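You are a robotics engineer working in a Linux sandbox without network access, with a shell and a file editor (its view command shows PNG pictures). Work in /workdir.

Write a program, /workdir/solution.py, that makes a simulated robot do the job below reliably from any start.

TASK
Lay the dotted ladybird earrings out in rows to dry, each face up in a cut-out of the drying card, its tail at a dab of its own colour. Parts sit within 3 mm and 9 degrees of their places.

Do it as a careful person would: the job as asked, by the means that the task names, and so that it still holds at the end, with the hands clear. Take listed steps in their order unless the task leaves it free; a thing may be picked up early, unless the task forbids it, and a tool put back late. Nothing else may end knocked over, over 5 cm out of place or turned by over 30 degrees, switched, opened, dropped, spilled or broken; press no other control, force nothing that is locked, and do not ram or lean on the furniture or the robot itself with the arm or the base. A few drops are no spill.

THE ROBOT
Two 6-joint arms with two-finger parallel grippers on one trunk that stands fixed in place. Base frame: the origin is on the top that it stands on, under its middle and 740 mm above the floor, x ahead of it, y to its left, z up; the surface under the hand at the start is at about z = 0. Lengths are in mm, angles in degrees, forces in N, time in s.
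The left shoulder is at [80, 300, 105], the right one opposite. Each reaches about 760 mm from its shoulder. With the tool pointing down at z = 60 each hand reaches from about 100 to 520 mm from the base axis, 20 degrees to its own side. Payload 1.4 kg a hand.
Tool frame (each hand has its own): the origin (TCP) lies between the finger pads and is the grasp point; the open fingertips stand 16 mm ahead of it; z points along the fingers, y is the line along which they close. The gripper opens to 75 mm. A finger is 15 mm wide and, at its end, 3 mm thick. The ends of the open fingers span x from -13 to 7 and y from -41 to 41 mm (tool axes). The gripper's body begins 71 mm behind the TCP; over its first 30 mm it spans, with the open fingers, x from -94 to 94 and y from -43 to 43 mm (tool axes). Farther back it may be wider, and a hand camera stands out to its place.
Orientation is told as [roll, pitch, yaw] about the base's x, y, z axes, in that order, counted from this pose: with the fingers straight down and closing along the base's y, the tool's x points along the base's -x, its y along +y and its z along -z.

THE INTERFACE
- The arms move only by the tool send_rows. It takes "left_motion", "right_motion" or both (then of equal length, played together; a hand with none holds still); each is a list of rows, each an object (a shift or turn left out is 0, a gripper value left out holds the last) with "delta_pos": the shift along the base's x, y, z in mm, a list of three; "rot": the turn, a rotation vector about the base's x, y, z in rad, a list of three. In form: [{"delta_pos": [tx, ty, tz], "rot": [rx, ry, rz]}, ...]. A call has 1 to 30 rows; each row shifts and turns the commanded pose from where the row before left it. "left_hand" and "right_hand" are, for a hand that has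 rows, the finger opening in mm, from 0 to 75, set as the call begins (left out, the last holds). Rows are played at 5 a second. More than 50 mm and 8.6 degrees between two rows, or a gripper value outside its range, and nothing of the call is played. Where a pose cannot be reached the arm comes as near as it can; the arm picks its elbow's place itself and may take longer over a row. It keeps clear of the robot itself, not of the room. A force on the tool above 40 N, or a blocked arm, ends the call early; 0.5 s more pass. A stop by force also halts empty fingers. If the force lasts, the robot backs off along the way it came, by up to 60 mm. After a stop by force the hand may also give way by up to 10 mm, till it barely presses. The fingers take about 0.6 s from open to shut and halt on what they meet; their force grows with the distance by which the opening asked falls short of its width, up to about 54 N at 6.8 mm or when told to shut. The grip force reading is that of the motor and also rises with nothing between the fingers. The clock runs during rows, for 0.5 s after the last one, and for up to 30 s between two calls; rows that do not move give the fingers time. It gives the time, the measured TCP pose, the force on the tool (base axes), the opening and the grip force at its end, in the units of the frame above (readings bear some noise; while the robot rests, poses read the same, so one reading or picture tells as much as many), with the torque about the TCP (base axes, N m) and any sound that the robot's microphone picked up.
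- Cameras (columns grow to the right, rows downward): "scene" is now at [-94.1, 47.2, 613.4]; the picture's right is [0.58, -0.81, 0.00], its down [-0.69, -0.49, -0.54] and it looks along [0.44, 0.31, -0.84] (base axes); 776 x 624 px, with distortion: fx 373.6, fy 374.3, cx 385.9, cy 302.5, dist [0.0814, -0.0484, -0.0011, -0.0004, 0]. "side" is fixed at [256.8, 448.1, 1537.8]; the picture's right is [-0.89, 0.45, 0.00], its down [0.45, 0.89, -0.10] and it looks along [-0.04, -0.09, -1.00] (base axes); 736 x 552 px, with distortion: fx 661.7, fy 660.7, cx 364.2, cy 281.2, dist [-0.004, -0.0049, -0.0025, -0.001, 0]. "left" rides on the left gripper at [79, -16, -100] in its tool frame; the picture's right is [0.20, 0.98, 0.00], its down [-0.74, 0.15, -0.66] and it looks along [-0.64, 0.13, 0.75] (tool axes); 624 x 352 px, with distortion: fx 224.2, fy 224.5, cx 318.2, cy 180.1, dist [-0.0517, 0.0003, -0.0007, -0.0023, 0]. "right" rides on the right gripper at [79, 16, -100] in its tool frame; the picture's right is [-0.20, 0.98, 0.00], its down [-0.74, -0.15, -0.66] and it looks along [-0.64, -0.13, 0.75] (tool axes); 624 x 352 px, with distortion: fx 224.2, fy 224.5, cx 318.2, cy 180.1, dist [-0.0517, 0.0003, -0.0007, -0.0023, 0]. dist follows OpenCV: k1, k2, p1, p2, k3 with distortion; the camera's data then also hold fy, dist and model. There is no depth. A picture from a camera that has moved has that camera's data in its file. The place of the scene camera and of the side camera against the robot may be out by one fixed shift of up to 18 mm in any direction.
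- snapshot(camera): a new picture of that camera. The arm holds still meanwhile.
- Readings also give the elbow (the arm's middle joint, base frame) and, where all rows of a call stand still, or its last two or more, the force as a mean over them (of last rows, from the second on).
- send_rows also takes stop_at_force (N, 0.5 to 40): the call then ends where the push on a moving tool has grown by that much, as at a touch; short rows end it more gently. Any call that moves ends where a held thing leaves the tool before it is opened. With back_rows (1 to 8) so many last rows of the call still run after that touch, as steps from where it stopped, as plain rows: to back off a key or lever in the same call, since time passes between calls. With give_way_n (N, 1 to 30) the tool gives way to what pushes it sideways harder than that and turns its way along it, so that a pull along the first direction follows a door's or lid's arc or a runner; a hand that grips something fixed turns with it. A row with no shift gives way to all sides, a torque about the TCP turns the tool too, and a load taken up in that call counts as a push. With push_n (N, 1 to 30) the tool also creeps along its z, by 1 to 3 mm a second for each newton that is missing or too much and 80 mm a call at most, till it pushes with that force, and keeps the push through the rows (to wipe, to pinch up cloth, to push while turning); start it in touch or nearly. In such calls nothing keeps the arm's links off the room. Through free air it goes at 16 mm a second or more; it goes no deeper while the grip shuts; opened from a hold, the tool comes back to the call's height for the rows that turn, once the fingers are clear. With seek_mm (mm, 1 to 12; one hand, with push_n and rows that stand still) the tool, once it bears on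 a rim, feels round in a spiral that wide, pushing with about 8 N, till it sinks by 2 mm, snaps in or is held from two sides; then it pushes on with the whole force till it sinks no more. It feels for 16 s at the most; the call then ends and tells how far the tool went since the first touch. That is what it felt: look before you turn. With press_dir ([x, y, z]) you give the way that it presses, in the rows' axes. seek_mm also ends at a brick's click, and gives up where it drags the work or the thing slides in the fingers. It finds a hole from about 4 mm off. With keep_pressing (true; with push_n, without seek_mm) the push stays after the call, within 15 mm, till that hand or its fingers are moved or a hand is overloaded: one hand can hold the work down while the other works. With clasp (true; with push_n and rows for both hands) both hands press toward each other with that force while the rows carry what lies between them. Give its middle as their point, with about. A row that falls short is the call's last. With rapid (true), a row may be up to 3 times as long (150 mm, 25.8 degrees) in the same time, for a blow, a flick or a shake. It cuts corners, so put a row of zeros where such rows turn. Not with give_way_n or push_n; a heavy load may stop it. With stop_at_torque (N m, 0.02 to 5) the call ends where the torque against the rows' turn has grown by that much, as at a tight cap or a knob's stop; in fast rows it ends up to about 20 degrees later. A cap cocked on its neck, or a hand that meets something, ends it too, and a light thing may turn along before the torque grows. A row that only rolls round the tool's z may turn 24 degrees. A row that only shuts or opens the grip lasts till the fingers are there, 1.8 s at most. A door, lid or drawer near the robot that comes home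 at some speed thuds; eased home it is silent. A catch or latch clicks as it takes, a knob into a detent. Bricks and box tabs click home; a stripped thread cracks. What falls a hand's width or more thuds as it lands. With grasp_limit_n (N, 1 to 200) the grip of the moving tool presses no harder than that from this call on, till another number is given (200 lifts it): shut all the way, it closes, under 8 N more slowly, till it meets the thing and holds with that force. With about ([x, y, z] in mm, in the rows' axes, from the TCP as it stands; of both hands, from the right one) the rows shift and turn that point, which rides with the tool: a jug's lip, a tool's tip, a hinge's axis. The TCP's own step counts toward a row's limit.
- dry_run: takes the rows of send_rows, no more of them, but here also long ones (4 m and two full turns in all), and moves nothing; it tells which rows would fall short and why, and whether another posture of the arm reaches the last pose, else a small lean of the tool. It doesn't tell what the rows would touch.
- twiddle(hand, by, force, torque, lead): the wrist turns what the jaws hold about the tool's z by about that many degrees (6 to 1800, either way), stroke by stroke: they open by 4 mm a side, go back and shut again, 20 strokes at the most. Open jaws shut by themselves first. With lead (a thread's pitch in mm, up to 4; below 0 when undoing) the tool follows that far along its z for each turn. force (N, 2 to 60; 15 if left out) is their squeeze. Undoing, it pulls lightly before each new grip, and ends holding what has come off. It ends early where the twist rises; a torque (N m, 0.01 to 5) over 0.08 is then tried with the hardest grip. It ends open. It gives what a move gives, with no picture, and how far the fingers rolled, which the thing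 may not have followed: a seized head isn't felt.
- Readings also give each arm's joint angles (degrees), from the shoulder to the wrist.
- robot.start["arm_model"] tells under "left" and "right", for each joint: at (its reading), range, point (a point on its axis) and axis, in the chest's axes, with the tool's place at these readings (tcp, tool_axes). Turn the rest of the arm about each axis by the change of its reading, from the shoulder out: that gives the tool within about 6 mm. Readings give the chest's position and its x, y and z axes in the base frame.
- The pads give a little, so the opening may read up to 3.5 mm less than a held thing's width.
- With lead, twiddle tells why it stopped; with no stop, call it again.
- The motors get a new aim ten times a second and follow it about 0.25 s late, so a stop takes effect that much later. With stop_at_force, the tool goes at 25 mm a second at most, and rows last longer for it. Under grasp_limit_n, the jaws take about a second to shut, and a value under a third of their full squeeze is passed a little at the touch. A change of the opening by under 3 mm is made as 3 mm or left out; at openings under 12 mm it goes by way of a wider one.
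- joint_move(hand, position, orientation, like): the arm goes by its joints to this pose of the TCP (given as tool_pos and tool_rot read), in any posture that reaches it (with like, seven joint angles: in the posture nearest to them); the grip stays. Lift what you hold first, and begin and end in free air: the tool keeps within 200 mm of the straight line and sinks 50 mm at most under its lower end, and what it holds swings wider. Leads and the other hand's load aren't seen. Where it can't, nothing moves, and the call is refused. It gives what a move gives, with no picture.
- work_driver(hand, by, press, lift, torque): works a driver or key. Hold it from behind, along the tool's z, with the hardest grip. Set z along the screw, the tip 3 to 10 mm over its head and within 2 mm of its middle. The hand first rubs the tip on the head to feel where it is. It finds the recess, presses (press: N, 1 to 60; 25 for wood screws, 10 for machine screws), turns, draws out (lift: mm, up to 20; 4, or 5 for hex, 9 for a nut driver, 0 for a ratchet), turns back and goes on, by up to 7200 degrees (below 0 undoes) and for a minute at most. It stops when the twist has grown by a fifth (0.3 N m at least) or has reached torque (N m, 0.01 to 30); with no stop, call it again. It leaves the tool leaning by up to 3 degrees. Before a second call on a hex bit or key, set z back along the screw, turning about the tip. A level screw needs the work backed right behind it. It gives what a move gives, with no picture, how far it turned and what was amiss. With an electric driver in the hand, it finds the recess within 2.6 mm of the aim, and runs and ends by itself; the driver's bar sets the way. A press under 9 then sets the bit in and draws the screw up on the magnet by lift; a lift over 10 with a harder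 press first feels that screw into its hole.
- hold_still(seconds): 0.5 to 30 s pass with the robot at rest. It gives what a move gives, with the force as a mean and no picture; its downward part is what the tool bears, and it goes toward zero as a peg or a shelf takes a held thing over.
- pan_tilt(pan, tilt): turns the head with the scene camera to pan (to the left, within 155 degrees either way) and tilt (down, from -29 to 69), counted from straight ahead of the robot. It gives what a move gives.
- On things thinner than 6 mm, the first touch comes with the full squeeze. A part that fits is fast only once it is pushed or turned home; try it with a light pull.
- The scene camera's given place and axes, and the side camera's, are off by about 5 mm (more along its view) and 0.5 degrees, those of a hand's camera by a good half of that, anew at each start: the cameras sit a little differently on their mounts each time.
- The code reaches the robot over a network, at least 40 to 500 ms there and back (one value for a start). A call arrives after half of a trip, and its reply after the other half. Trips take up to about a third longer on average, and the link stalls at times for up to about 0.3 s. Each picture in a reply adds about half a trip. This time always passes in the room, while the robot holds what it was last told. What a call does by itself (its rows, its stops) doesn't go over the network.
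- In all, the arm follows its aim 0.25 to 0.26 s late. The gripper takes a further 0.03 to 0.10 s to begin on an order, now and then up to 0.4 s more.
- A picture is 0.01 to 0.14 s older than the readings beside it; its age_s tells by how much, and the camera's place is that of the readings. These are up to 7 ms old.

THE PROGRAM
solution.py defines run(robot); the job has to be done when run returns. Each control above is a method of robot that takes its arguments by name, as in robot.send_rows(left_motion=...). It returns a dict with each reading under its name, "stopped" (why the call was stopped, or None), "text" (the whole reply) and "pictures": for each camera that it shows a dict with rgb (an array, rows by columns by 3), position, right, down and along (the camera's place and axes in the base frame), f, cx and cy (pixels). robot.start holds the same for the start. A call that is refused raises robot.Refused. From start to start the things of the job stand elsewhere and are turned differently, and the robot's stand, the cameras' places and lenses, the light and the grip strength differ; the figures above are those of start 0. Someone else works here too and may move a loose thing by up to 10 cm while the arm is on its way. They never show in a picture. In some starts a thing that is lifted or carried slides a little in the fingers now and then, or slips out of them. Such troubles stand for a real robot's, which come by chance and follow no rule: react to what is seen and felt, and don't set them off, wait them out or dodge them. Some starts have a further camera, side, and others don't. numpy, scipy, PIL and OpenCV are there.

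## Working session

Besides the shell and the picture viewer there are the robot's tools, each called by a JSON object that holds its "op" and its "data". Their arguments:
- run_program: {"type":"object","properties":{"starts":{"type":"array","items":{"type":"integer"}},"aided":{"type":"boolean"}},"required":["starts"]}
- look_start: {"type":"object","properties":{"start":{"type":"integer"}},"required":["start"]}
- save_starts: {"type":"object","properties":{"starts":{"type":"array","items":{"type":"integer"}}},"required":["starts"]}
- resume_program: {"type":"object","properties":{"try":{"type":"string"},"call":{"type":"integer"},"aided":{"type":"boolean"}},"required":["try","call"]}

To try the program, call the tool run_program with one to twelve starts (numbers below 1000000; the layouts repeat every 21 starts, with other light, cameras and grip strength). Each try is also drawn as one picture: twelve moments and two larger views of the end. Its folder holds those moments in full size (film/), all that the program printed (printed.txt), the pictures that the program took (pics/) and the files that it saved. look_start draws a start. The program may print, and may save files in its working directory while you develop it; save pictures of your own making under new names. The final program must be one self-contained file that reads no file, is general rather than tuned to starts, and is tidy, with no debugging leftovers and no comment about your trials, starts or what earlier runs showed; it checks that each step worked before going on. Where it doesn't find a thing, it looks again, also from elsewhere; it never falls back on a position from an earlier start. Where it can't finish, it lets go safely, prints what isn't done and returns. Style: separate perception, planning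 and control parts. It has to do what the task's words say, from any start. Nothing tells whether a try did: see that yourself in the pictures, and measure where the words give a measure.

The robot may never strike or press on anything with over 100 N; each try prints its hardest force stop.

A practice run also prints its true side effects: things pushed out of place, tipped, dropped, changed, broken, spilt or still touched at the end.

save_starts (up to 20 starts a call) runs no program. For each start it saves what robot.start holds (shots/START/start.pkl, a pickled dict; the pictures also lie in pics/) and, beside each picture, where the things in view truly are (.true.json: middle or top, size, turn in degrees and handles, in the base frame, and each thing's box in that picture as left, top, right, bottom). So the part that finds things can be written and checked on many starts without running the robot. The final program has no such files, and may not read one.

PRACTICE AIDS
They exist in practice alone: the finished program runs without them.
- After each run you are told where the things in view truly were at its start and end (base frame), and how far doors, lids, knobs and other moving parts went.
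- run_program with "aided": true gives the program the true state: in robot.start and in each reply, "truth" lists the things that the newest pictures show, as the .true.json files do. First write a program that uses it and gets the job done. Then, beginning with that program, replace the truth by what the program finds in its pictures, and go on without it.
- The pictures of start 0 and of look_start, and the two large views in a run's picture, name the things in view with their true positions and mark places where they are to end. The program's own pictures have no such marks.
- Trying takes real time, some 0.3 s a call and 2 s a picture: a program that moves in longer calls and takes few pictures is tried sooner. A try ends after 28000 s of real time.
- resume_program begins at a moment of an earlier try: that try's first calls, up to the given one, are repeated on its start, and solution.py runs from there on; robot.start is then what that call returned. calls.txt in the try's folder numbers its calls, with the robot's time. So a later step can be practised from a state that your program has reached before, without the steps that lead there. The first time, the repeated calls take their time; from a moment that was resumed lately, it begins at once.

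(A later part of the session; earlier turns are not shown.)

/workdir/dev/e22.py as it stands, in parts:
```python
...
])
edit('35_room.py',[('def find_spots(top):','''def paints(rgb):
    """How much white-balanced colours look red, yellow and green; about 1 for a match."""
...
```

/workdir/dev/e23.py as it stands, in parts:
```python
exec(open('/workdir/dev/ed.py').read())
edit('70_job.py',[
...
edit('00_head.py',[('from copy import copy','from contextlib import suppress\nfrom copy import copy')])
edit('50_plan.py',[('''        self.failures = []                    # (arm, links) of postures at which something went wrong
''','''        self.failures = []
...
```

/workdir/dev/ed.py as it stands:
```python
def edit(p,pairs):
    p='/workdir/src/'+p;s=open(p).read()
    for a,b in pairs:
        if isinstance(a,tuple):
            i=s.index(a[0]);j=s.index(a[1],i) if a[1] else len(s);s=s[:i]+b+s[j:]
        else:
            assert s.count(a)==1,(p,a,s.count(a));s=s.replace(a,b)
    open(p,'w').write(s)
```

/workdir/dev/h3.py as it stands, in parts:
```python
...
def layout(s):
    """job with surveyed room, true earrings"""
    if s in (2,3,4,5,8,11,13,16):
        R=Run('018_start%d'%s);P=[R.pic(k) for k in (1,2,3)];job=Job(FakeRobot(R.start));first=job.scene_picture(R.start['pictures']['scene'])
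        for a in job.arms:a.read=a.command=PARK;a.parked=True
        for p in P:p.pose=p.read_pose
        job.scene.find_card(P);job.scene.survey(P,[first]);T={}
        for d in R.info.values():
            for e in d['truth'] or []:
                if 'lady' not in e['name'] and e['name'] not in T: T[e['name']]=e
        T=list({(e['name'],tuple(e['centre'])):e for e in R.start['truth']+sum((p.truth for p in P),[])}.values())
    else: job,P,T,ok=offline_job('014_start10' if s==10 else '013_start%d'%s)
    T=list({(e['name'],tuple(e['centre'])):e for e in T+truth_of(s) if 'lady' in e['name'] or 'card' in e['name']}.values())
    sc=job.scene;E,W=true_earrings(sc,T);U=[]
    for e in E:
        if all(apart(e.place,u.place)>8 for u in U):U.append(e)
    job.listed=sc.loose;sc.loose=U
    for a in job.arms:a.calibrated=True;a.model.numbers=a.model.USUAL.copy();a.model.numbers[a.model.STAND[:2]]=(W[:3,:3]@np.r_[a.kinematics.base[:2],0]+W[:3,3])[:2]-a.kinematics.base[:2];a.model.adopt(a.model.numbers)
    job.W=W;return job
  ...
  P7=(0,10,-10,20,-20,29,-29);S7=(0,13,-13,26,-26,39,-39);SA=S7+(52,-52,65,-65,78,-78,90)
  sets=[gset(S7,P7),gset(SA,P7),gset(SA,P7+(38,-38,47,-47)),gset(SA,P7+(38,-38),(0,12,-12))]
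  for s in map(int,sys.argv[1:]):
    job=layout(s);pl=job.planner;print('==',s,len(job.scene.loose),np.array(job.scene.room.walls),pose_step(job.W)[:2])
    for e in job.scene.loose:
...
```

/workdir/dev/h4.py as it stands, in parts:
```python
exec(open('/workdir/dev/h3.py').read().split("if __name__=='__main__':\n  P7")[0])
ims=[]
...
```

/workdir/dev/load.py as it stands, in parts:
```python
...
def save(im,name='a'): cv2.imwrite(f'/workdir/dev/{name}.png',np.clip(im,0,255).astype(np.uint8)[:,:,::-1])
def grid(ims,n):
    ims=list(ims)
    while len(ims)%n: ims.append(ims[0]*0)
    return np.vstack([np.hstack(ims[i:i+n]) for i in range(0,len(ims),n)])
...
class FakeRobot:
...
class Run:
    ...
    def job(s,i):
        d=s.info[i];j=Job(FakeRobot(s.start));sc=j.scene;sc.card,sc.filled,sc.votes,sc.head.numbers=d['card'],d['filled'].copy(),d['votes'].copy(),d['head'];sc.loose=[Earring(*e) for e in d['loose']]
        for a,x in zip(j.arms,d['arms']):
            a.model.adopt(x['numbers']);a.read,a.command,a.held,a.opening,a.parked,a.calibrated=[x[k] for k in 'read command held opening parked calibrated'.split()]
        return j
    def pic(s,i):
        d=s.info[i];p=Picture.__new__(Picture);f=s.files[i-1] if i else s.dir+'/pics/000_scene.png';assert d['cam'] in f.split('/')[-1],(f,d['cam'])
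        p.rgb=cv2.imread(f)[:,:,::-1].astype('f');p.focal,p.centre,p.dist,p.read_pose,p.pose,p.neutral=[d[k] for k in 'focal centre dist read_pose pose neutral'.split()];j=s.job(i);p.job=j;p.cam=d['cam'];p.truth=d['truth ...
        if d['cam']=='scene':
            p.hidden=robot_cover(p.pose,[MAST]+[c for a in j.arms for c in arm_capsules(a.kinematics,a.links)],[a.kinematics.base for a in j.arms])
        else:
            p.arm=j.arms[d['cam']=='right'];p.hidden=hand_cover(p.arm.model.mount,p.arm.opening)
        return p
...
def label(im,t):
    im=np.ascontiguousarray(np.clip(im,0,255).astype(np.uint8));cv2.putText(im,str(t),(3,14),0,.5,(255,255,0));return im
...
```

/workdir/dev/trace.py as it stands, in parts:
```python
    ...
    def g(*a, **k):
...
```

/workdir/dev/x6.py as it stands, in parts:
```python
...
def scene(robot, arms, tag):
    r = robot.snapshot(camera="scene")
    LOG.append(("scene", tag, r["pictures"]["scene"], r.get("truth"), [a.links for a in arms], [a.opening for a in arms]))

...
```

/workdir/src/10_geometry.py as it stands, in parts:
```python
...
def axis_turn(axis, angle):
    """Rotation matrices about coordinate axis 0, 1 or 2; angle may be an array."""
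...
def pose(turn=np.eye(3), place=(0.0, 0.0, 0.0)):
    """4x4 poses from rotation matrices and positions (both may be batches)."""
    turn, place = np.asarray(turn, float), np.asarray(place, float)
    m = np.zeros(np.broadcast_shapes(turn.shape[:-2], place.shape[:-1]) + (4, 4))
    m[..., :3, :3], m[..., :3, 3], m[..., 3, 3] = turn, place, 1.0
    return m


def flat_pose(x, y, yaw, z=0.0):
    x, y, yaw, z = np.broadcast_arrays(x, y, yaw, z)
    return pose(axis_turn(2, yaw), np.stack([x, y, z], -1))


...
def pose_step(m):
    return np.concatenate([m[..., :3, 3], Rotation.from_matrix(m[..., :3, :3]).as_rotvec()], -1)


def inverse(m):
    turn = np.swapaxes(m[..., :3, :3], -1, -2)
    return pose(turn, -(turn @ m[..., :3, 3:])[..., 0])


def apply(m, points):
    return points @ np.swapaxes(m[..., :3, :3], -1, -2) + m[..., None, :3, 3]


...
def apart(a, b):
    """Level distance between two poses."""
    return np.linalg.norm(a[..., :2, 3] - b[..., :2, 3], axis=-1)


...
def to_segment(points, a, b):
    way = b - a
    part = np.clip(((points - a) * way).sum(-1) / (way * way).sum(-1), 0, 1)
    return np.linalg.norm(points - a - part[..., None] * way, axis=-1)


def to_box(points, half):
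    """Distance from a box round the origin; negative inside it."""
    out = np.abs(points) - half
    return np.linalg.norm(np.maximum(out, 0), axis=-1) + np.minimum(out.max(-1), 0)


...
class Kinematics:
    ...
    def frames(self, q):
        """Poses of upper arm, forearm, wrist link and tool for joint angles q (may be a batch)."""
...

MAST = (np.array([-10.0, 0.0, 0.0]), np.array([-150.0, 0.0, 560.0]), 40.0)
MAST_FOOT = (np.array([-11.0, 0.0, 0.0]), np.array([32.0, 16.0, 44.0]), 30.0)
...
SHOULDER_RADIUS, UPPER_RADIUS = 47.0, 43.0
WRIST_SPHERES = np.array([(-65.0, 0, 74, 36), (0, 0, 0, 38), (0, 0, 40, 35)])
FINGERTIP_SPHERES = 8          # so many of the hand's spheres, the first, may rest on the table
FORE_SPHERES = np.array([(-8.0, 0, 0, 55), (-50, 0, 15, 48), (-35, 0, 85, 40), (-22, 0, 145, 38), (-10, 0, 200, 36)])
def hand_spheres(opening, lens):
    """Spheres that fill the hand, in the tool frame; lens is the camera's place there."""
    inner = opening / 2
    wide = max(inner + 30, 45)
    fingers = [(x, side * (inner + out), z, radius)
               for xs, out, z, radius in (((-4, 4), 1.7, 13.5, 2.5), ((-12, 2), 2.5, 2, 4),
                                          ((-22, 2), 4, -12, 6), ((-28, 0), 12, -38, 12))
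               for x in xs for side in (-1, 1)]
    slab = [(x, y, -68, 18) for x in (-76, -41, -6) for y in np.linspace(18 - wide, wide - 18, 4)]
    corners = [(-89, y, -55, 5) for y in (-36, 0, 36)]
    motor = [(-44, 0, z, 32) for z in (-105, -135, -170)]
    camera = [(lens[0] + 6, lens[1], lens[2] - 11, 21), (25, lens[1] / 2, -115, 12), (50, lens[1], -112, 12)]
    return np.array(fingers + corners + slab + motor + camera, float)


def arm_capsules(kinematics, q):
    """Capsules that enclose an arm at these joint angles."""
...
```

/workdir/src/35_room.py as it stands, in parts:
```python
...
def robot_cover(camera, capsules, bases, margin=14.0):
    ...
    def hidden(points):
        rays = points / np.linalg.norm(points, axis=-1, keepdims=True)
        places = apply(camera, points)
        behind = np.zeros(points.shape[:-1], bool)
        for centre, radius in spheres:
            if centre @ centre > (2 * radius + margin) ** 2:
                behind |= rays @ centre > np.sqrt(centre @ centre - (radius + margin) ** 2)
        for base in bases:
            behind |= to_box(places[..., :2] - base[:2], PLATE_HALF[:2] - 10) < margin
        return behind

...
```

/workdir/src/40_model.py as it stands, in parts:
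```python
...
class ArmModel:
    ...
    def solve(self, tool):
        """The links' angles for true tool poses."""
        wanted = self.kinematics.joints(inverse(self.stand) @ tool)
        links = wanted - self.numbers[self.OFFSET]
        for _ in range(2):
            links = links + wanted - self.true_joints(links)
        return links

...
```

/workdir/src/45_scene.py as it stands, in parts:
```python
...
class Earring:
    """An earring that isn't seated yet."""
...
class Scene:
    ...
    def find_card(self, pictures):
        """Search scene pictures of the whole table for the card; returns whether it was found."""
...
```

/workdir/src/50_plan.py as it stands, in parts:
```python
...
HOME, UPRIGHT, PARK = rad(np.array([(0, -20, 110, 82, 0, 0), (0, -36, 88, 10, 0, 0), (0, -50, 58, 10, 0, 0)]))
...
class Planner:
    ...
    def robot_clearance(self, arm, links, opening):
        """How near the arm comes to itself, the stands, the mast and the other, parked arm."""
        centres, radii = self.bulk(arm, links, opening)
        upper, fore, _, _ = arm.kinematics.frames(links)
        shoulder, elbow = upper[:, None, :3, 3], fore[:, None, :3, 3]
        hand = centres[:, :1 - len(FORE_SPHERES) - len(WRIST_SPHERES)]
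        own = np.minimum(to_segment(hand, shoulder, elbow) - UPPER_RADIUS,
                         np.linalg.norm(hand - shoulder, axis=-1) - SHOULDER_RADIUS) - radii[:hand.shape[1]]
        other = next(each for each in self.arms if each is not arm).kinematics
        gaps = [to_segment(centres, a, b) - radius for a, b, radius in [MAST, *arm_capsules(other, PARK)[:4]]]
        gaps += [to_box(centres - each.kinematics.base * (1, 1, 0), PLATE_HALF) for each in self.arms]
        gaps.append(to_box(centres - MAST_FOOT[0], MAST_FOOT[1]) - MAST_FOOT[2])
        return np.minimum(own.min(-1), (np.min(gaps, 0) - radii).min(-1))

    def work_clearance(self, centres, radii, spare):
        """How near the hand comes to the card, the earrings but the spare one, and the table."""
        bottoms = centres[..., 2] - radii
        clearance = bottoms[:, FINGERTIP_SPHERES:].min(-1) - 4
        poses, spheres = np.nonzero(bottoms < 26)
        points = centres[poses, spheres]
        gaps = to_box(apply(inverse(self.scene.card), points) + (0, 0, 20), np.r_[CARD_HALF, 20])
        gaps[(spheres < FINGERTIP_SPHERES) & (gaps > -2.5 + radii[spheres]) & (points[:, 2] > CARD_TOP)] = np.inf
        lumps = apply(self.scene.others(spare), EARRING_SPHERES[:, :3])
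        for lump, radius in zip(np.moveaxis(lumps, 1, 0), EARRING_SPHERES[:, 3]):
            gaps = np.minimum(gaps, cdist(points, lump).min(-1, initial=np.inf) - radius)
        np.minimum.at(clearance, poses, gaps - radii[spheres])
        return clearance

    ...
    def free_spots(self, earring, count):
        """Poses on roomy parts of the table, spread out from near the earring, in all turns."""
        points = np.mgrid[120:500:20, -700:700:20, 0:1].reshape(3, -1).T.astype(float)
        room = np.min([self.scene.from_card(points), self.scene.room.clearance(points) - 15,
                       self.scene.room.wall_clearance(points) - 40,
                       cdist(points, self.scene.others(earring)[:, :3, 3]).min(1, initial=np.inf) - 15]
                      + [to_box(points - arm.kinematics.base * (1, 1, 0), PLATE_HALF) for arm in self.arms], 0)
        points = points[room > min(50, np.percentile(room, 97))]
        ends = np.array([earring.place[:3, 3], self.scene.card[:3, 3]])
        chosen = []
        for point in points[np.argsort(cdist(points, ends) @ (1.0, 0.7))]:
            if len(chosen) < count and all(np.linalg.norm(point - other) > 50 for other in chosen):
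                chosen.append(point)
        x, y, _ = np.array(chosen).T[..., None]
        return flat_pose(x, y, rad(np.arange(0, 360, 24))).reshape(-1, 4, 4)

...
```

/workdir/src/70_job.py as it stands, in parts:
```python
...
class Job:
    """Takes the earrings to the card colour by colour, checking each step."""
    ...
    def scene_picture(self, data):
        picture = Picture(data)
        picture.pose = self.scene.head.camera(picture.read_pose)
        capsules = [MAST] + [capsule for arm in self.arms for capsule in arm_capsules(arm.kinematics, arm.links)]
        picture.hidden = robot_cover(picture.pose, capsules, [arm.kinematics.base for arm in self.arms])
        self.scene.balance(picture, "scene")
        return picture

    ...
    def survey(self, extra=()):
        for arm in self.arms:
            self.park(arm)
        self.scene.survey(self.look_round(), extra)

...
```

View /workdir/dev/a.png

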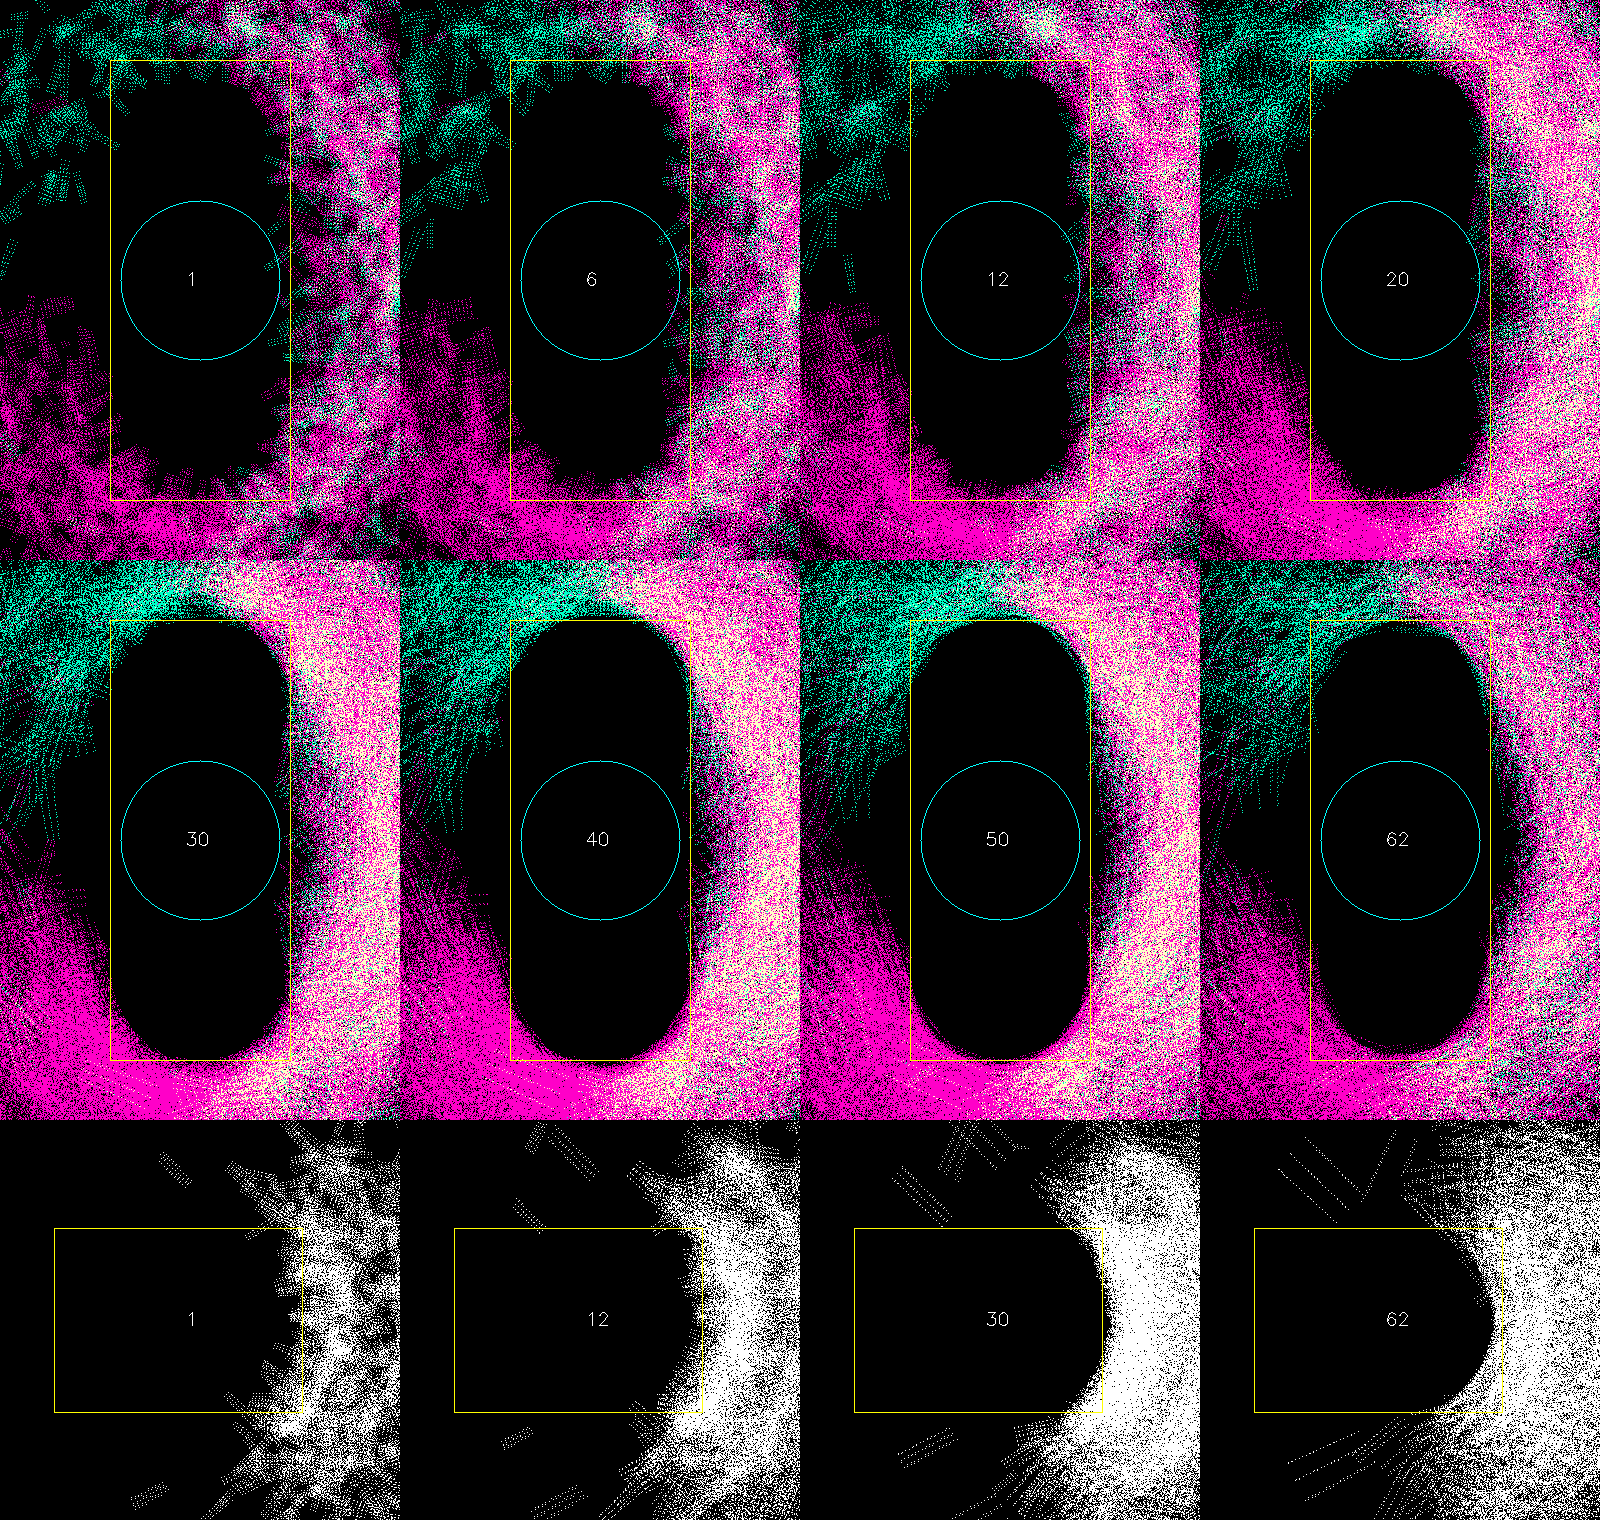

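```bash
cd /workdir; cat > dev/k4.py <<'E'
exec(open('/workdir/dev/k2.py').read().split("if __name__")[0])
def segseg(a,b,c,d):
    u,v,w=b-a,d-c,a-c;A,Bb,C,D,E=(u*u).sum(-1)+1e-9,(u*v).sum(-1),(v*v).sum(-1)+1e-9,(u*w).sum(-1),(v*w).sum(-1)
    s=np.clip((Bb*E-C*D)/(A*C-Bb*Bb+1e-9),0,1);t=np.clip((Bb*s+E)/C,0,1);s=np.clip((Bb*t-D)/A,0,1)
    return np.linalg.norm(w+s[...,None]*u-t[...,None]*v,axis=-1)
H=np.array([b[0] for b in B]);OP=np.array([b[1] for b in B]);Q=np.array([b[2] for b in B]);SIDE=np.where(H,1.,-1.)
F=[np.array(x) for x in zip(*[job.arms[h].kinematics.frames(q) for h,q in zip(H.tolist(),Q)])];BASE=np.array([job.arms[h].kinematics.base*(1,1,0) for h in H.tolist()])
MIR=np.tile(np.eye(4),(len(H),1,1));MIR[:,1,1]=SIDE;FL=np.diag([1,-1,1,1.])
FR=dict(world=np.tile(np.eye(4),(len(H),1,1)),base=pose(place=BASE),az=pose(axis_turn(2,Q[:,0]),BASE),upper=F[0],wrist=F[2],fore=F[1],tool=F[3],cam=F[3]@MIR,
  f1=F[3]@pose(place=np.c_[0*OP,OP/2,0*OP]));FR['f2']=F[3]@FL@pose(place=np.c_[0*OP,OP/2,0*OP])
def expand(parts,X):
    out=[]
    for (name,fr),x in zip(parts,X):
        for f in (('f1','f2') if fr=='f' else (fr,)):
            e=apply(FR[f],x[:6].reshape(2,3));out.append((name,e[:,0],e[:,1],x[6]))
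    return out
def gaps(M,O,X):
    m,o=expand(M,X[:len(M)]),expand(O,X[len(M):])
    return np.array([[segseg(a[1],a[2],b[1],b[2])-a[3]-b[3]+1e3*(a[0] in('wrist','m5','fore') and b[0] in('upper','upper2')) for b in o] for a in m]),[a[0] for a in m],[b[0] for b in o]
def fit(model,iters=25,pw=.02):
    M=[(n,f) for n,f,k,_ in model if k=='m'];O=[(n,f) for n,f,k,_ in model if k=='o'];X=np.array([x for kk in 'mo' for n,f,k,x in model if k==kk],float);X0=X.copy();P=M+O
    owner=[i for i,(n,f) in enumerate(M) for _ in range(2 if f=='f' else 1)];frames=[g for n,f in M for g in (('f1','f2') if f=='f' else (f,))]
    for it in range(iters):
        G,mn,on=gaps(M,O,X);g=G.reshape(-1,G.shape[-1]);k=g.argmin(0);r=g.min(0);mi,oi=np.divmod(k,G.shape[1]);n=np.arange(len(r))
        Fm=np.array([FR[f] for f in frames])[mi,n];Fo=np.array([FR[f] for _,f in O])[oi,n];im=np.array(owner)[mi];io=oi+len(M)
        def d(xm,xo):
            a=apply(Fm,xm[:,:6].reshape(-1,2,3));b=apply(Fo,xo[:,:6].reshape(-1,2,3));return segseg(a[:,0],a[:,1],b[:,0],b[:,1])-xm[:,6]-xo[:,6]
        J=np.zeros((len(r),X.size));r=d(X[im],X[io])
        for j in range(7):
            e=np.eye(7)[j]*.01;J[n,im*7+j]=(d(X[im]+e,X[io])-r)/.01;J[n,io*7+j]=(d(X[im],X[io]+e)-r)/.01
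        w=1/np.sqrt(1+(r/.7)**2);A=(J.T*w)@J;X=X-np.linalg.solve(A+(pw+.25)*np.eye(X.size),(J.T*w)@r+pw*(X-X0).ravel()).reshape(X.shape)
    print('res',np.percentile(r,[.5,2,16,50,84,98,99.5]))
    for i,((nm,f),x) in enumerate(zip(P,X)):
        m=(im==i)|(io==i);print('%-8s %-6s'%(nm,f),x.round(1).tolist(),m.sum(),np.percentile(r[m],[2,16,84,98]).round(1) if m.any() else '')
    return [(n,f,'m' if i<len(M) else 'o',x) for i,((n,f),x) in enumerate(zip(P,X))],r,im,io
if __name__=='__main__':
  model=[('finger','f','m',(0,2,12,0,8,-40,6)),('finger2','f','m',(-15,4,-10,-25,10,-45,8)),('slab1','tool','m',(-72,-28,-68,-72,28,-68,19)),('slab2','tool','m',(-10,-28,-68,-10,28,-68,19)),('slab3','tool','m',(-40,-28,-68,-40,28,-68,19)),
   ('motor','tool','m',(-44,0,-100,-44,0,-170,32)),('cam','cam','m',(85,10,-111,85,22,-111,20)),('strut','cam','m',(20,8,-115,60,14,-112,12)),('m5','wrist','m',(-65,0,74,0,0,74,36)),('wrist','wrist','m',(0,0,0,0,0,40,37)),
   ('plate','base','o',(0,-66,38,0,66,38,45)),('should','az','o',(20,-5,105,20,5,105,46)),('column','az','o',(0,0,50,5,0,90,40)),('upper','upper','o',(0,0,20,0,0,264,40)),('foot','world','o',(-30,0,45,5,0,45,48)),('mast','world','o',(-10,0,0,-150,0,560,40))]
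  m,r,im,io=fit(model,60);pickle.dump(m,open('/workdir/dev/caps.pkl','wb'))
E
time python3 dev/k4.py
```

```text
res [-10.1   -7.76  -2.75  -0.41   1.4    4.84   7.72]
finger   f      [0.9, -2.3, 11.8, 1.4, 20.5, -61.5, 9.8] 1513 [-4.6 -1.7  1.4  3.5]
finger2  f      [-25.2, -2.1, -23.7, -61.2, 12.1, -63.3, 19.1] 500 [-4.8 -2.2  1.9  7.6]
slab1    tool   [-85.2, -28.0, -75.9, -84.6, 26.1, -73.2, 20.0] 232 [-8.2 -4.2  4.5  8.5]
slab2    tool   [-2.7, -31.7, -79.9, -6.3, 36.2, -82.1, 10.7] 422 [-8.1 -3.8  0.9  4.6]
slab3    tool   [-37.3, -23.2, -86.0, -45.3, 23.3, -90.5, 20.5] 116 [-4.1 -2.1  0.8  3.8]
motor    tool   [-43.2, -1.6, -100.2, -48.6, 1.8, -169.6, 30.0] 7 [-0.4 -0.4  0.2  2. ]
cam      cam    [89.9, 16.4, -110.3, 84.3, 28.2, -110.3, 10.0] 733 [-9.2 -4.6  0.8  2.8]
strut    cam    [27.6, 16.3, -114.9, 67.9, 4.6, -114.5, 4.1] 77 [-10.4  -5.5  -1.1   2. ]
m5       wrist  [-75.8, -1.3, 77.4, -0.7, -1.8, 69.4, 29.9] 13 [-4.2 -1.2  1.8  5.2]
wrist    wrist  [-0.0, -0.0, -0.0, 0.3, -8.7, 37.9, 41.3] 2 [-1.7 -1.4 -0.2  0.1]
plate    base   [0.9, -69.8, 43.5, -0.4, 67.7, 44.5, 41.3] 1303 [-5.2 -1.9  1.7  4.3]
should   az     [9.0, 0.1, 108.3, 9.0, -2.8, 108.0, 58.2] 1213 [-9.1 -4.8  0.5  3.7]
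column   az     [0.0, 0.0, 50.0, 5.0, 0.0, 90.0, 40.0] 0 
upper    upper  [10.2, 1.0, 32.9, -42.3, -9.4, 253.5, 38.9] 381 [-2.9 -1.2  1.   2.2]
foot     world  [-28.7, 1.6, 46.3, 1.9, -0.3, 37.3, 48.6] 488 [-3.5 -1.4  1.6  5.8]
mast     world  [31.4, -1.6, 34.1, -191.0, 1.0, 542.2, 19.4] 230 [-6.9 -2.7  4.5  8.9]
real	0m6.580s
user	0m11.652s
sys	0m0.163s
```

```bash
cd /workdir; cat > dev/k5.py <<'E'
exec(open('/workdir/dev/k4.py').read().split("if __name__=='__main__':\n  model")[0])
model=pickle.load(open('/workdir/dev/caps.pkl','rb'))
def sph(a,b,r,n):return [(a+(b-a)*t,r) for t in np.linspace(0,1,n)]
# signed distance field in cam-mirrored tool frame to obstacles, opening 30 only
xs,ys,zs=np.arange(-130,131,3.),np.arange(-81,82,3.),np.arange(-150,31,3.);Gd=np.stack(np.meshgrid(xs,ys,zs,indexing='ij'),-1).reshape(-1,3).astype('f');D=np.full(len(Gd),99.,'f')
for n,f,k,x in model:
    if n not in('plate','foot','upper'):continue
    T=np.linalg.inv(FR['cam'])@FR[f];E=apply(T,x[:6].reshape(2,3)).astype('f')
    near=segseg(E[:,0],E[:,1],np.array([-60.,0,-70]),np.array([60.,0,-70]))<x[6]+90
    for e in E[(np.abs(OP-30)<2)&near][::1]:D=np.minimum(D,to_segment(Gd,e[0],e[1])-x[6])
D=D.reshape(len(xs),len(ys),len(zs));np.save('/workdir/dev/handsdf.npy',D)
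def im(A,t):
    o=np.zeros(A.shape+(3,));o[A>-5]=(60,60,120);o[A>0]=(200,200,200);o[A>10]=(255,255,160);return label(cv2.resize(o,None,fx=4,fy=4,interpolation=cv2.INTER_NEAREST),t)
ims=[im(D[:,:,np.abs(zs-z).argmin()].T,'z %d'%z) for z in(9,-3,-15,-30,-45,-54,-60,-69,-78,-90,-102,-114,-126,-138,-147,-150)]
ims2=[im(D[:,np.abs(ys-y).argmin(),:].T,'y %d'%y) for y in(-30,-18,0,18)]
save(np.vstack([grid(ims,4),grid(ims2,4)]))
E
time python3 dev/k5.py
```

```text
real	1m28.550s
user	1m28.375s
sys	0m0.111s
```

View /workdir/dev/a.png

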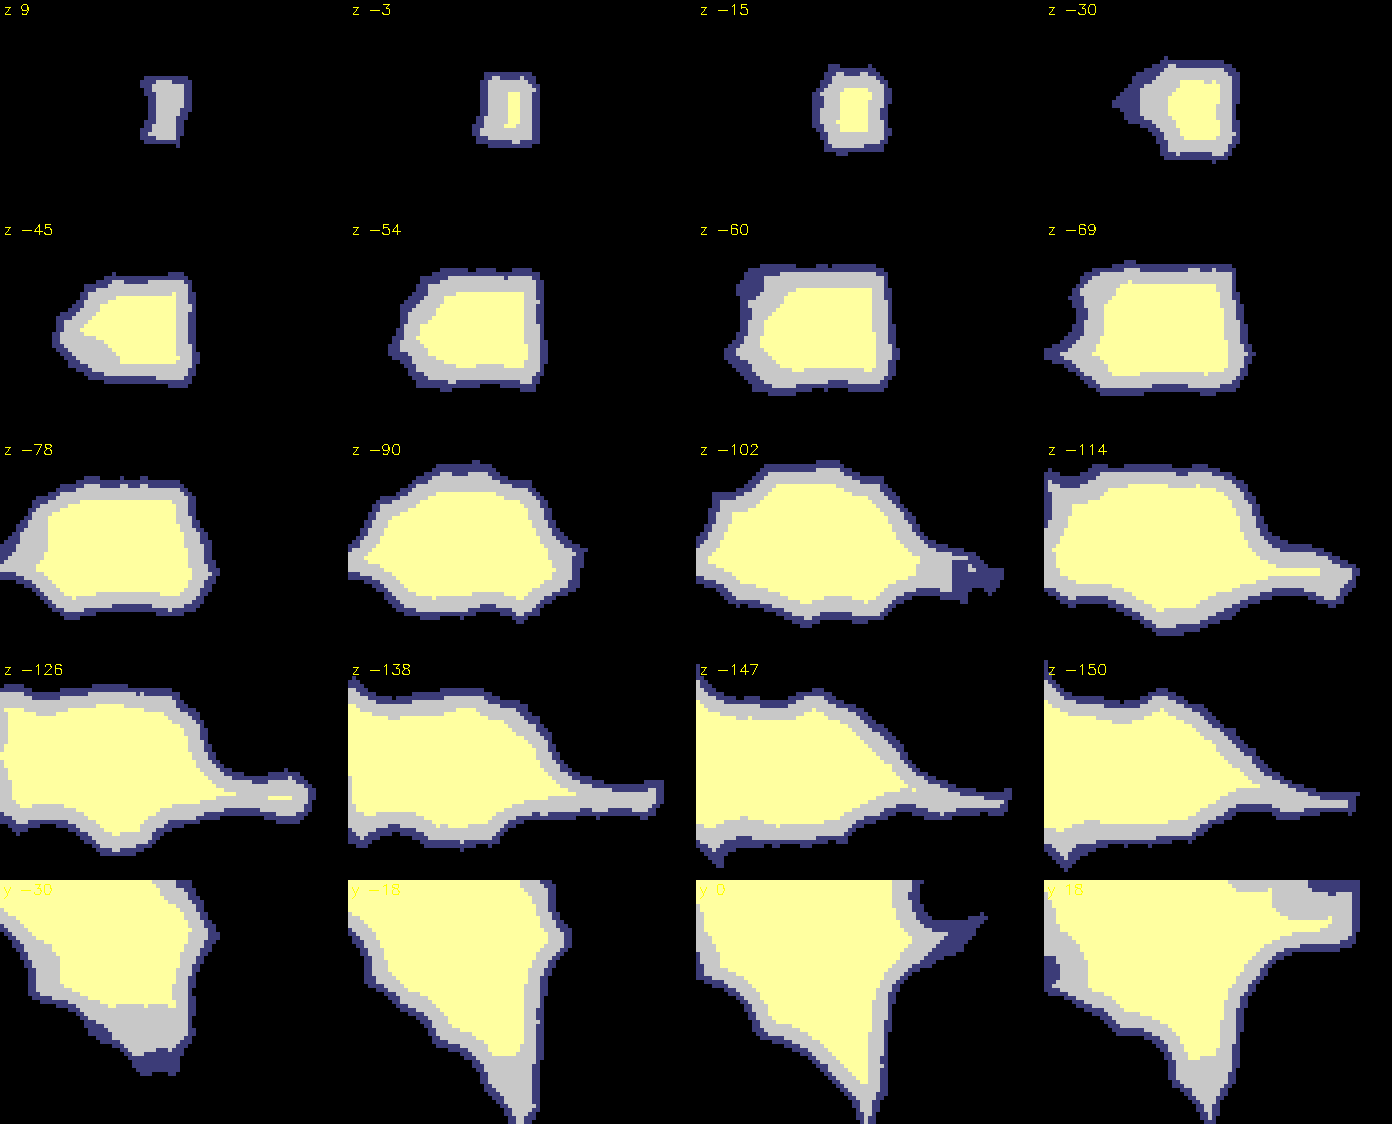

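```bash
cd /workdir; cat > dev/k6.py <<'E'
exec(open('/workdir/dev/k4.py').read().split("if __name__=='__main__':\n  model")[0])
X0=dict(py=69,pz=44,pr=45,s1x=10,s1z=105,s1r=50,s1y=2,s2x=20,s2z=105,s2r=42,s2y=12,ux=8,uz=20,ux2=-42,ur=40,fx1=-28,fx2=2,fz=42,fz1=44,fr=52,mx=-10,mx2=-150,mr=35,
 cx=85,cy=16,cz=-111,cr=17,c2x=90,c2y=22,c2z=-125,c2r=10,sx1=-76,sx3=-6,sz=-68,sr=18,sw=45,sw2=30,f3x=-28,f3X=0,f3o=12,f3z=-38,f3r=12,st1=12,st2=12,kx=-89,ky=36,kz=-55,tx=4,tr=2.5,f2r=6,f1r=4)
PRI={k:(1.5 if k in('tx','tr','f2r','f1r') else 6. if k[0] in'ck' or k[:2] in('f3','sx','sz','sr','sw','st') else 25.) for k in X0}
def spheres(X):
    o=np.ones_like(OP);inner=OP/2;wide=np.maximum(inner+X['sw2'],X['sw'])
    S=[(x*o,s*(inner+out),z*o,r) for xs,out,z,r in(((-X['tx'],X['tx']),1.7,13.5,X['tr']),((-12,2),2.5,2,X['f1r']),((-22,2),4,-12,X['f2r']),((X['f3x'],X['f3X']),X['f3o'],X['f3z'],X['f3r'])) for x in xs for s in(-1,1)]
    S+=[(X['kx']*o,y*o,X['kz']*o,5) for y in(-X['ky'],0,X['ky'])]+[(x*o,f*(wide-X['sr']),X['sz']*o,X['sr']) for x in(X['sx1'],(X['sx1']+X['sx3'])/2,X['sx3']) for f in(-1,-1/3,1/3,1)]
    S+=[(-44*o,0*o,z*o,32) for z in(-105,-135,-170)]+[(X['cx']*o,X['cy']*o,X['cz']*o,X['cr']),(X['c2x']*o,X['c2y']*o,X['c2z']*o,X['c2r']),(25*o,8*o,-115*o,X['st1']),(50*o,16*o,-112*o,X['st2'])]
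    C=apply(FR['cam'],np.array([s[:3] for s in S]).transpose(2,0,1));R=np.array([s[3] for s in S],float)
    return np.concatenate([C,apply(FR['wrist'],WRIST_SPHERES[:,:3])],1),np.r_[R,WRIST_SPHERES[:,3]]
def G(X):
    C,R=spheres(X);O=[('base',(0,-X['py'],X['pz']),(0,X['py'],X['pz']),X['pr']),('az',(X['s1x'],0,X['s1z']-X['s1y']),(X['s1x'],.01,X['s1z']+X['s1y']),X['s1r']),('az',(X['s2x'],-X['s2y'],X['s2z']),(X['s2x'],X['s2y']+.01,X['s2z']),X['s2r']),
      ('upper',(X['ux'],0,X['uz']),(X['ux2'],0,254),X['ur']),('world',(X['fx1'],0,X['fz1']),(X['fx2'],0,X['fz']),X['fr']),('world',(X['mx'],0,0),(X['mx2'],0,560),X['mr'])]
    out=[]
    for f,a,b,r in O:
        e=apply(FR[f],np.array([a,b],float));g=to_segment(C,e[:,:1],e[:,1:])-R-r
        if f=='upper':g[:,-2:]=99
        out.append(g)
    return np.array(out)
K=list(X0);x0=np.array([X0[k] for k in K],float);pr=np.array([PRI[k] for k in K])
def res(x):
    r=G(dict(zip(K,x))).min((0,2));return np.r_[r/1.5,3*(x-x0)/pr]
s=least_squares(res,x0,loss='soft_l1',max_nfev=30,diff_step=None);X=dict(zip(K,s.x));print({k:round(float(v),1) for k,v in X.items()})
g=G(X);r=g.min((0,2));print(np.percentile(r,[.5,2,16,50,84,98,99.5]));oi=g.min(2).argmin(0);si=g.min(0).argmin(1);part=np.searchsorted([4,8,12,16,19,31,34,36,38,41],si,side='right')
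for i,nm in enumerate('plate s1 s2 upper foot mast'.split()):
    for p,pn in enumerate('tip z2 z-12 z-38 corner slab motor cam strut wrist'.split()):
        m=(oi==i)&(part==p)
        if m.sum()>8:print(nm,pn,m.sum(),np.percentile(r[m],[2,16,50,84,98]).round(1))
E
time python3 dev/k6.py
```

```text
{'py': 68.5, 'pz': 42.9, 'pr': 43.0, 's1x': 5.9, 's1z': 106.4, 's1r': 55.9, 's1y': -0.1, 's2x': 20.9, 's2z': 103.1, 's2r': 46.6, 's2y': -0.1, 'ux': 7.6, 'uz': 33.4, 'ux2': -43.6, 'ur': 41.8, 'fx1': -27.8, 'fx2': 0.4, 'fz': 37.3, 'fz1': 44.2, 'fr': 51.3, 'mx': 27.3, 'mx2': -141.0, 'mr': 19.9, 'cx': 83.1, 'cy': 20.2, 'cz': -113.2, 'cr': 16.3, 'c2x': 91.5, 'c2y': 16.3, 'c2z': -122.3, 'c2r': 10.4, 'sx1': -84.9, 'sx3': -6.2, 'sz': -74.1, 'sr': 15.4, 'sw': 43.2, 'sw2': 31.0, 'f3x': -49.6, 'f3X': 0.8, 'f3o': 13.4, 'f3z': -44.0, 'f3r': 11.2, 'st1': 9.9, 'st2': 7.9, 'kx': -80.1, 'ky': 21.8, 'kz': -40.9, 'tx': 4.3, 'tr': 4.6, 'f2r': 8.3, 'f1r': 4.0}
[-10.    -5.98  -2.2   -0.01   2.22   5.74   7.86]
plate tip 97 [-2.9 -1.4 -0.1  1.9  3.9]
plate z-12 372 [-3.6 -1.9 -0.1  1.8  3.9]
plate z-38 680 [-3.6 -1.6  0.1  2.3  4.8]
plate corner 28 [-15.8 -10.7  -4.6  -0.7   1.5]
plate slab 167 [-10.3  -3.7   0.3   3.5   5.2]
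plate cam 19 [-8.7 -6.6 -3.2  2.8  7.5]
s1 cam 120 [-4.4 -2.1 -0.1  3.2  7. ]
s2 z-38 66 [-3.4 -1.7 -0.2  3.   4.9]
s2 slab 795 [-6.5 -2.9  0.   2.7  5.4]
s2 motor 11 [-1.7 -0.9 -0.1  0.9  5. ]
s2 cam 57 [-5.6 -3.2 -0.1  2.3  4.4]
upper cam 473 [-4.  -1.9  0.1  1.6  3. ]
foot tip 42 [-8.8 -0.2  1.3  1.8  3.5]
foot z-12 102 [-2.7 -1.   0.3  1.5  3.2]
foot z-38 275 [-2.8 -1.6 -0.4  1.5  4.7]
foot corner 85 [-6.7 -2.8  1.2  5.9  8.5]
foot slab 59 [-6.8 -3.8 -1.6  2.4  7.1]
mast tip 17 [-5.8 -5.4 -4.1 -1.3  0.3]
mast corner 14 [-3.2 -2.6  0.1  0.8  3.7]
mast slab 33 [-3.3 -1.   2.7  7.2 13.4]
mast cam 68 [-3.8 -2.1  0.1  3.7  8.5]
mast wrist 21 [-9.2 -4.9 -0.8  0.4  4.2]
real	2m9.601s
user	2m2.765s
sys	0m9.210s
```

```bash
cd /workdir; cat > /tmp/e.py <<'E'
exec(open('/workdir/dev/ed.py').read())
edit('10_geometry.py',[(("MAST = (np","WRIST_SPHERES ="),'''MAST = (np.array([-10.0, 0.0, 0.0]), np.array([-150.0, 0.0, 560.0]), 38.0)
MAST_FOOT = (np.array([-28.0, 0.0, 44.0]), np.array([0.0, 0.0, 38.0]), 53.0)
PLATE_HALF = np.array([36.0, 101.0])
STAND = (np.array([0.0, -68.0, 43.0]), np.array([0.0, 68.0, 43.0]), 45.0)      # from the middle of the plate
UPPER_ARM = (np.array([8.0, 0.0, 33.0]), np.array([-44.0, 0.0, 254.0]), 42.0)   # in its own frame
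SHOULDER_RADIUS = 47.0
'''),
("((-28, 0), 12, -38, 12))","((-42, 0), 13, -43, 11))"),
("slab = [(x, y, -68, 18) for x in (-76, -41, -6) for y in np.linspace(18 - wide, wide - 18, 4)]","slab = [(x, y, -72, 16) for x in (-82, -44, -6) for y in np.linspace(16 - wide, wide - 16, 4)]"),
("camera = [(lens[0] + 6, lens[1], lens[2] - 11, 21), (25, lens[1] / 2, -115, 12), (50, lens[1], -112, 12)]","camera = [(lens[0] + 5, 1.2 * lens[1], lens[2] - 14, 18), (25, lens[1] / 2, -115, 10), (52, lens[1], -112, 10)]"),
])
edit('35_room.py',[("PLATE_HALF[:2] - 10) < margin","PLATE_HALF) < margin")])
edit('50_plan.py',[(("        upper, fore, _, _ = arm.kinematics.frames(links)","    def work_clearance"),'''        count = len(radii) - len(FORE_SPHERES) - 2
        hand = apply(inverse(arm.kinematics.frames(links)[0]), centres[:, :count])
        own = np.minimum(to_segment(hand, *UPPER_ARM[:2]) - UPPER_ARM[2],
                         np.linalg.norm(hand, axis=-1) - SHOULDER_RADIUS) - radii[:count]
        other = next(each for each in self.arms if each is not arm).kinematics
        capsules = [MAST, MAST_FOOT, *arm_capsules(other, PARK)[:4]]
        for foot in (each.kinematics.base * (1, 1, 0) for each in self.arms):
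            capsules += [(foot + STAND[0], foot + STAND[1], STAND[2]), (foot + (0, 0, 104), foot + (0, 0, 106), 57.0)]
        gaps = np.min([to_segment(centres, a, b) - radius for a, b, radius in capsules], 0) - radii
        return np.minimum(own.min(-1), gaps.min(-1))

'''),
("[to_box(points - arm.kinematics.base * (1, 1, 0), PLATE_HALF) for arm in self.arms]","[to_box((points - arm.kinematics.base)[:, :2], PLATE_HALF) - 10 for arm in self.arms]")])
E
python3 /tmp/e.py; cat > dev/k7.py <<'E'
exec(open('/workdir/dev/k2.py').read().split("if __name__")[0])
r=np.array([pl.robot_clearance(job.arms[h],q[None],op)[0] for h,op,q,*_ in B]);print(np.percentile(r,[.5,2,16,50,84,98,99.5]))
E
python3 dev/k7.py
python3 - <<'E'
s=open('/workdir/dev/h3.py').read()
a=s.index("    if s in (2,3,4");b=s.index("    else: job,P,T,ok")
s=s[:a]+'''    if s!=10:
        R=Run(sorted(glob.glob('/workdir/runs/01[789]_start%d'%s))[-1].split('/')[-1]);P=[R.pic(k) for k in (1,2,3)];job=Job(FakeRobot(R.start));first=job.scene_picture(R.start['pictures']['scene'])
        for a in job.arms:a.read=a.command=PARK;a.parked=True
        for p in P:p.pose=p.read_pose
        job.scene.find_card(P);job.scene.survey(P,[first])
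        T=list({(e['name'],tuple(e['centre'])):e for e in R.start['truth']+sum((p.truth for p in P),[])}.values())
'''+s[b:]
s=s.replace("    job.listed=sc.loose;sc.loose=U","    if s==4:U.append(Earring(W@flat_pose(125,360,0),1,True))\n    job.missed=[e for e in U if all(apart(e.place,l.place)>15 for l in sc.loose)];job.listed=sc.loose;sc.loose=U")
s=s.replace("pose_step(job.W)[:2])","pose_step(job.W)[:2],'missed',[e.place[:2,3].round().tolist() for e in job.missed])").replace("P7+(38,-38,47,-47)","P7+(35,-38,-47)").replace("P7+(38,-38),(0,12,-12)","P7+(35,-38),(0,10,-10)")
open('/workdir/dev/h3.py','w').write(s)
E
(python3 dev/h3.py 0 1 2 3 4 5 6 7 8 9 10 > /tmp/a.txt &  python3 dev/h3.py 11 12 13 14 15 16 17 18 19 20 > /tmp/b.txt; wait); cat /tmp/a.txt /tmp/b.txt
```

```text
[-14.36  -8.74  -3.32  -0.63   2.34   8.67  12.14]
== 0 15 [837.5 822.5] [-11.19  -1.99] missed [[135.0, 301.0]]
   y [225. 768.] -154 L(180, 39, -29, 0) 1041 n0 | L(180, -65, 29, 0) 2 n4 | L(180, 65, -47, 0) 2 n16 | L(180, -65, 29, -10) 2 n28
   y [409. 513.] 102 L(0, 39, 29, 0) 6 n4 | L(0, 52, 29, 0) 5 n5 | L(180, 65, -47, 0) 1 n25 | L(0, 0, 29, 10) 1 n51
== 1 15 [  inf 532.5] [5.41 6.45] missed []
   w [ 422. -128.] -105 R(180, 39, 29, 0) 9 n2 | R(180, 65, 29, 0) 2 n8 | R(180, -52, -47, 0) 2 n24 | R(180, 65, 29, 10) 2 n53
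== 2 15 [  inf 482.5] [-6.6  5.7] missed []
== 3 15 [  inf 612.5] [ 4.76 -9.35] missed []
   y [ -9. 334.] 66 L(180, -26, 29, 0) 16 n0 | L(180, -26, 29, 0) 16 n0 | L(180, -26, 35, 0) 10 n1 | L(0, 26, 20, 10) 8 n3
== 4 16 [ inf 535.] [-5.25  9.81] missed [[122.0, 369.0]]
   w [435.  33.] -81 L(0, -39, 10, 0) 6 n3 | L(0, -52, 20, 0) 2 n22 | L(0, 90, -47, 0) 2 n61 | L(0, 13, -38, -10) 2 n171
   y [122. 369.] 0 L(0, -26, 20, 0) 1017 n0 | L(0, -26, 20, 0) 1017 n0 | L(0, -26, 20, 0) 1017 n0 | L(0, -26, 29, 10) 7 n7
== 5 15 [ inf 530.] [10.47  5.12] missed []
   r [ 203. -313.] 3 R(0, 39, 29, 0) 10 n7 | R(180, -78, 20, 0) 2 n67 | R(0, -78, -38, 0) 2 n78 | R(180, -78, -10, -10) 1 n206
== 6 16 [927.5 440. ] [ 6.15 10.52] missed []
   g [ 545. -292.] 150 R(180, 13, -29, 0) 21 n0 | R(180, 13, -29, 0) 21 n0 | R(180, 65, -47, 0) 6 n4 | R(180, 13, -38, -10) 7 n6
   r [ 181. -335.] 134 R(180, -13, -20, 0) 6 n8 | R(180, -13, -20, 0) 6 n37 | R(180, -13, -20, 0) 6 n39 | R(180, -13, -20, 10) 2 n97
== 7 15 [845.  817.5] [ 2.52 -8.37] missed []
   r [117. 209.] 13 L(0, -26, 0, 0) 6 n11 | L(0, -26, 0, 0) 6 n11 | L(0, -26, 0, 0) 6 n11 | L(0, -26, 0, -10) 5 n33
== 8 15 [ inf 435.] [-8.11  7.49] missed [[37.0, 190.0]]
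   y [ 37. 190.] -94 L(0, 0, 20, 0) 1019 n0 | L(0, 0, 20, 0) 1019 n0 | L(0, 0, 20, 0) 1019 n0 | L(0, 0, 20, 0) 1019 n0
== 9 15 [875.  787.5] [-1.88  9.69] missed []
== 10 15 [800.  862.5] [ -1.81 -10.82] missed []
   y [363. 520.] 111 L(0, 39, 29, 0) 11 n1 | L(0, 52, 29, 0) 9 n2 | L(180, 65, -47, 0) 2 n13 | L(0, 0, 29, 10) 2 n42
== 11 15 [427.5 635. ] [-3.1  9.3] missed [[162.0, 414.0]]
   y [442. 276.] -148 L(0, 26, 29, 0) 5 n1 | L(0, 26, 29, 0) 5 n1 | L(180, -39, -47, 0) 3 n11 | L(0, 26, 20, -10) 3 n17
== 12 15 [400. 670.] [ 4.25 -3.59] missed [[121.0, 418.0]]
== 13 15 [845.  817.5] [-12.5   -6.46] missed []
== 14 15 [830. 830.] [7.56 5.78] missed []
   w [505. 709.] 20 L(0, 0, 0, 0) inf n0 | L(0, 0, 0, 0) inf n0 | L(0, -26, -47, 0) 8 n5 | L(0, 13, -38, 10) 6 n4
== 15 16 [  inf 422.5] [ 6.4  -4.89] missed [[151.0, -350.0]]
   y [166. 309.] 29 L(0, 13, -10, 0) 11 n2 | L(180, 78, 29, 0) 6 n7 | L(180, 78, 29, 0) 6 n9 | L(180, 90, 29, 10) 0 n52
   y [450.  98.] -84 L(0, -39, 29, 0) 9 n2 | L(0, -65, 29, 0) 3 n5 | L(0, -65, 29, 0) 3 n12 | L(0, -65, 29, 0) 3 n21
   g [ 151. -350.] 15 R(0, 39, 29, 0) 9 n2 | R(0, 39, 29, 0) 9 n2 | R(0, 39, 29, 0) 9 n2 | R(0, 26, 29, -10) 1 n21
== 16 15 [ inf 430.] [8.86 3.07] missed []
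   w [ 460. -193.] -143 R(0, 39, 29, 0) 15 n0 | R(0, -78, 29, 0) 3 n5 | R(180, -26, -47, 0) 3 n12 | R(0, -78, 29, 0) 3 n25
   w [ 516. -299.] -176 R(180, -13, -29, 0) 6 n2 | R(0, 52, 29, 0) 4 n3 | R(180, 39, -47, 0) 2 n17 | R(180, -13, -38, -10) 2 n31
== 17 15 [ inf 730.] [-8.43  3.83] missed []
   w [488.  29.] 18 L(180, 13, 29, 0) 6 n4 | L(180, 13, 29, 0) 6 n4 | R(0, 26, -47, 0) 4 n28 | L(0, -26, -29, -10) 3 n47
== 18 15 [ inf 420.] [-9.92 -6.76] missed []
   y [461. 206.] 119 L(0, -13, 29, 0) 16 n0 | L(180, -78, 29, 0) 11 n2 | L(180, 0, -47, 0) 3 n11 | L(180, -65, 29, -10) 5 n26
== 19 15 [  inf 427.5] [-10.66  -1.14] missed [[114.0, -337.0]]
   r [ 114. -337.] -3 R(0, 39, 20, 0) 1040 n0 | R(0, 52, 29, 0) 1040 n0 | R(0, 52, 29, 0) 1040 n0 | R(0, -52, 10, 10) 28 n0
== 20 15 [  inf 432.5] [-3.91  9.37] missed []
   y [ 42. 175.] -36 L(0, -39, 10, 0) 6 n8 | L(0, -39, 10, 0) 6 n10 | L(0, -39, 10, 0) 6 n16 | L(180, 78, 0, 10) 5 n51
   g [ 415. -310.] 176 R(180, 39, -29, 0) 12 n1 | R(0, 65, 29, 0) 4 n14 | R(180, 39, -47, 0) 1 n35 | R(180, -78, 10, -10) 2 n89
```

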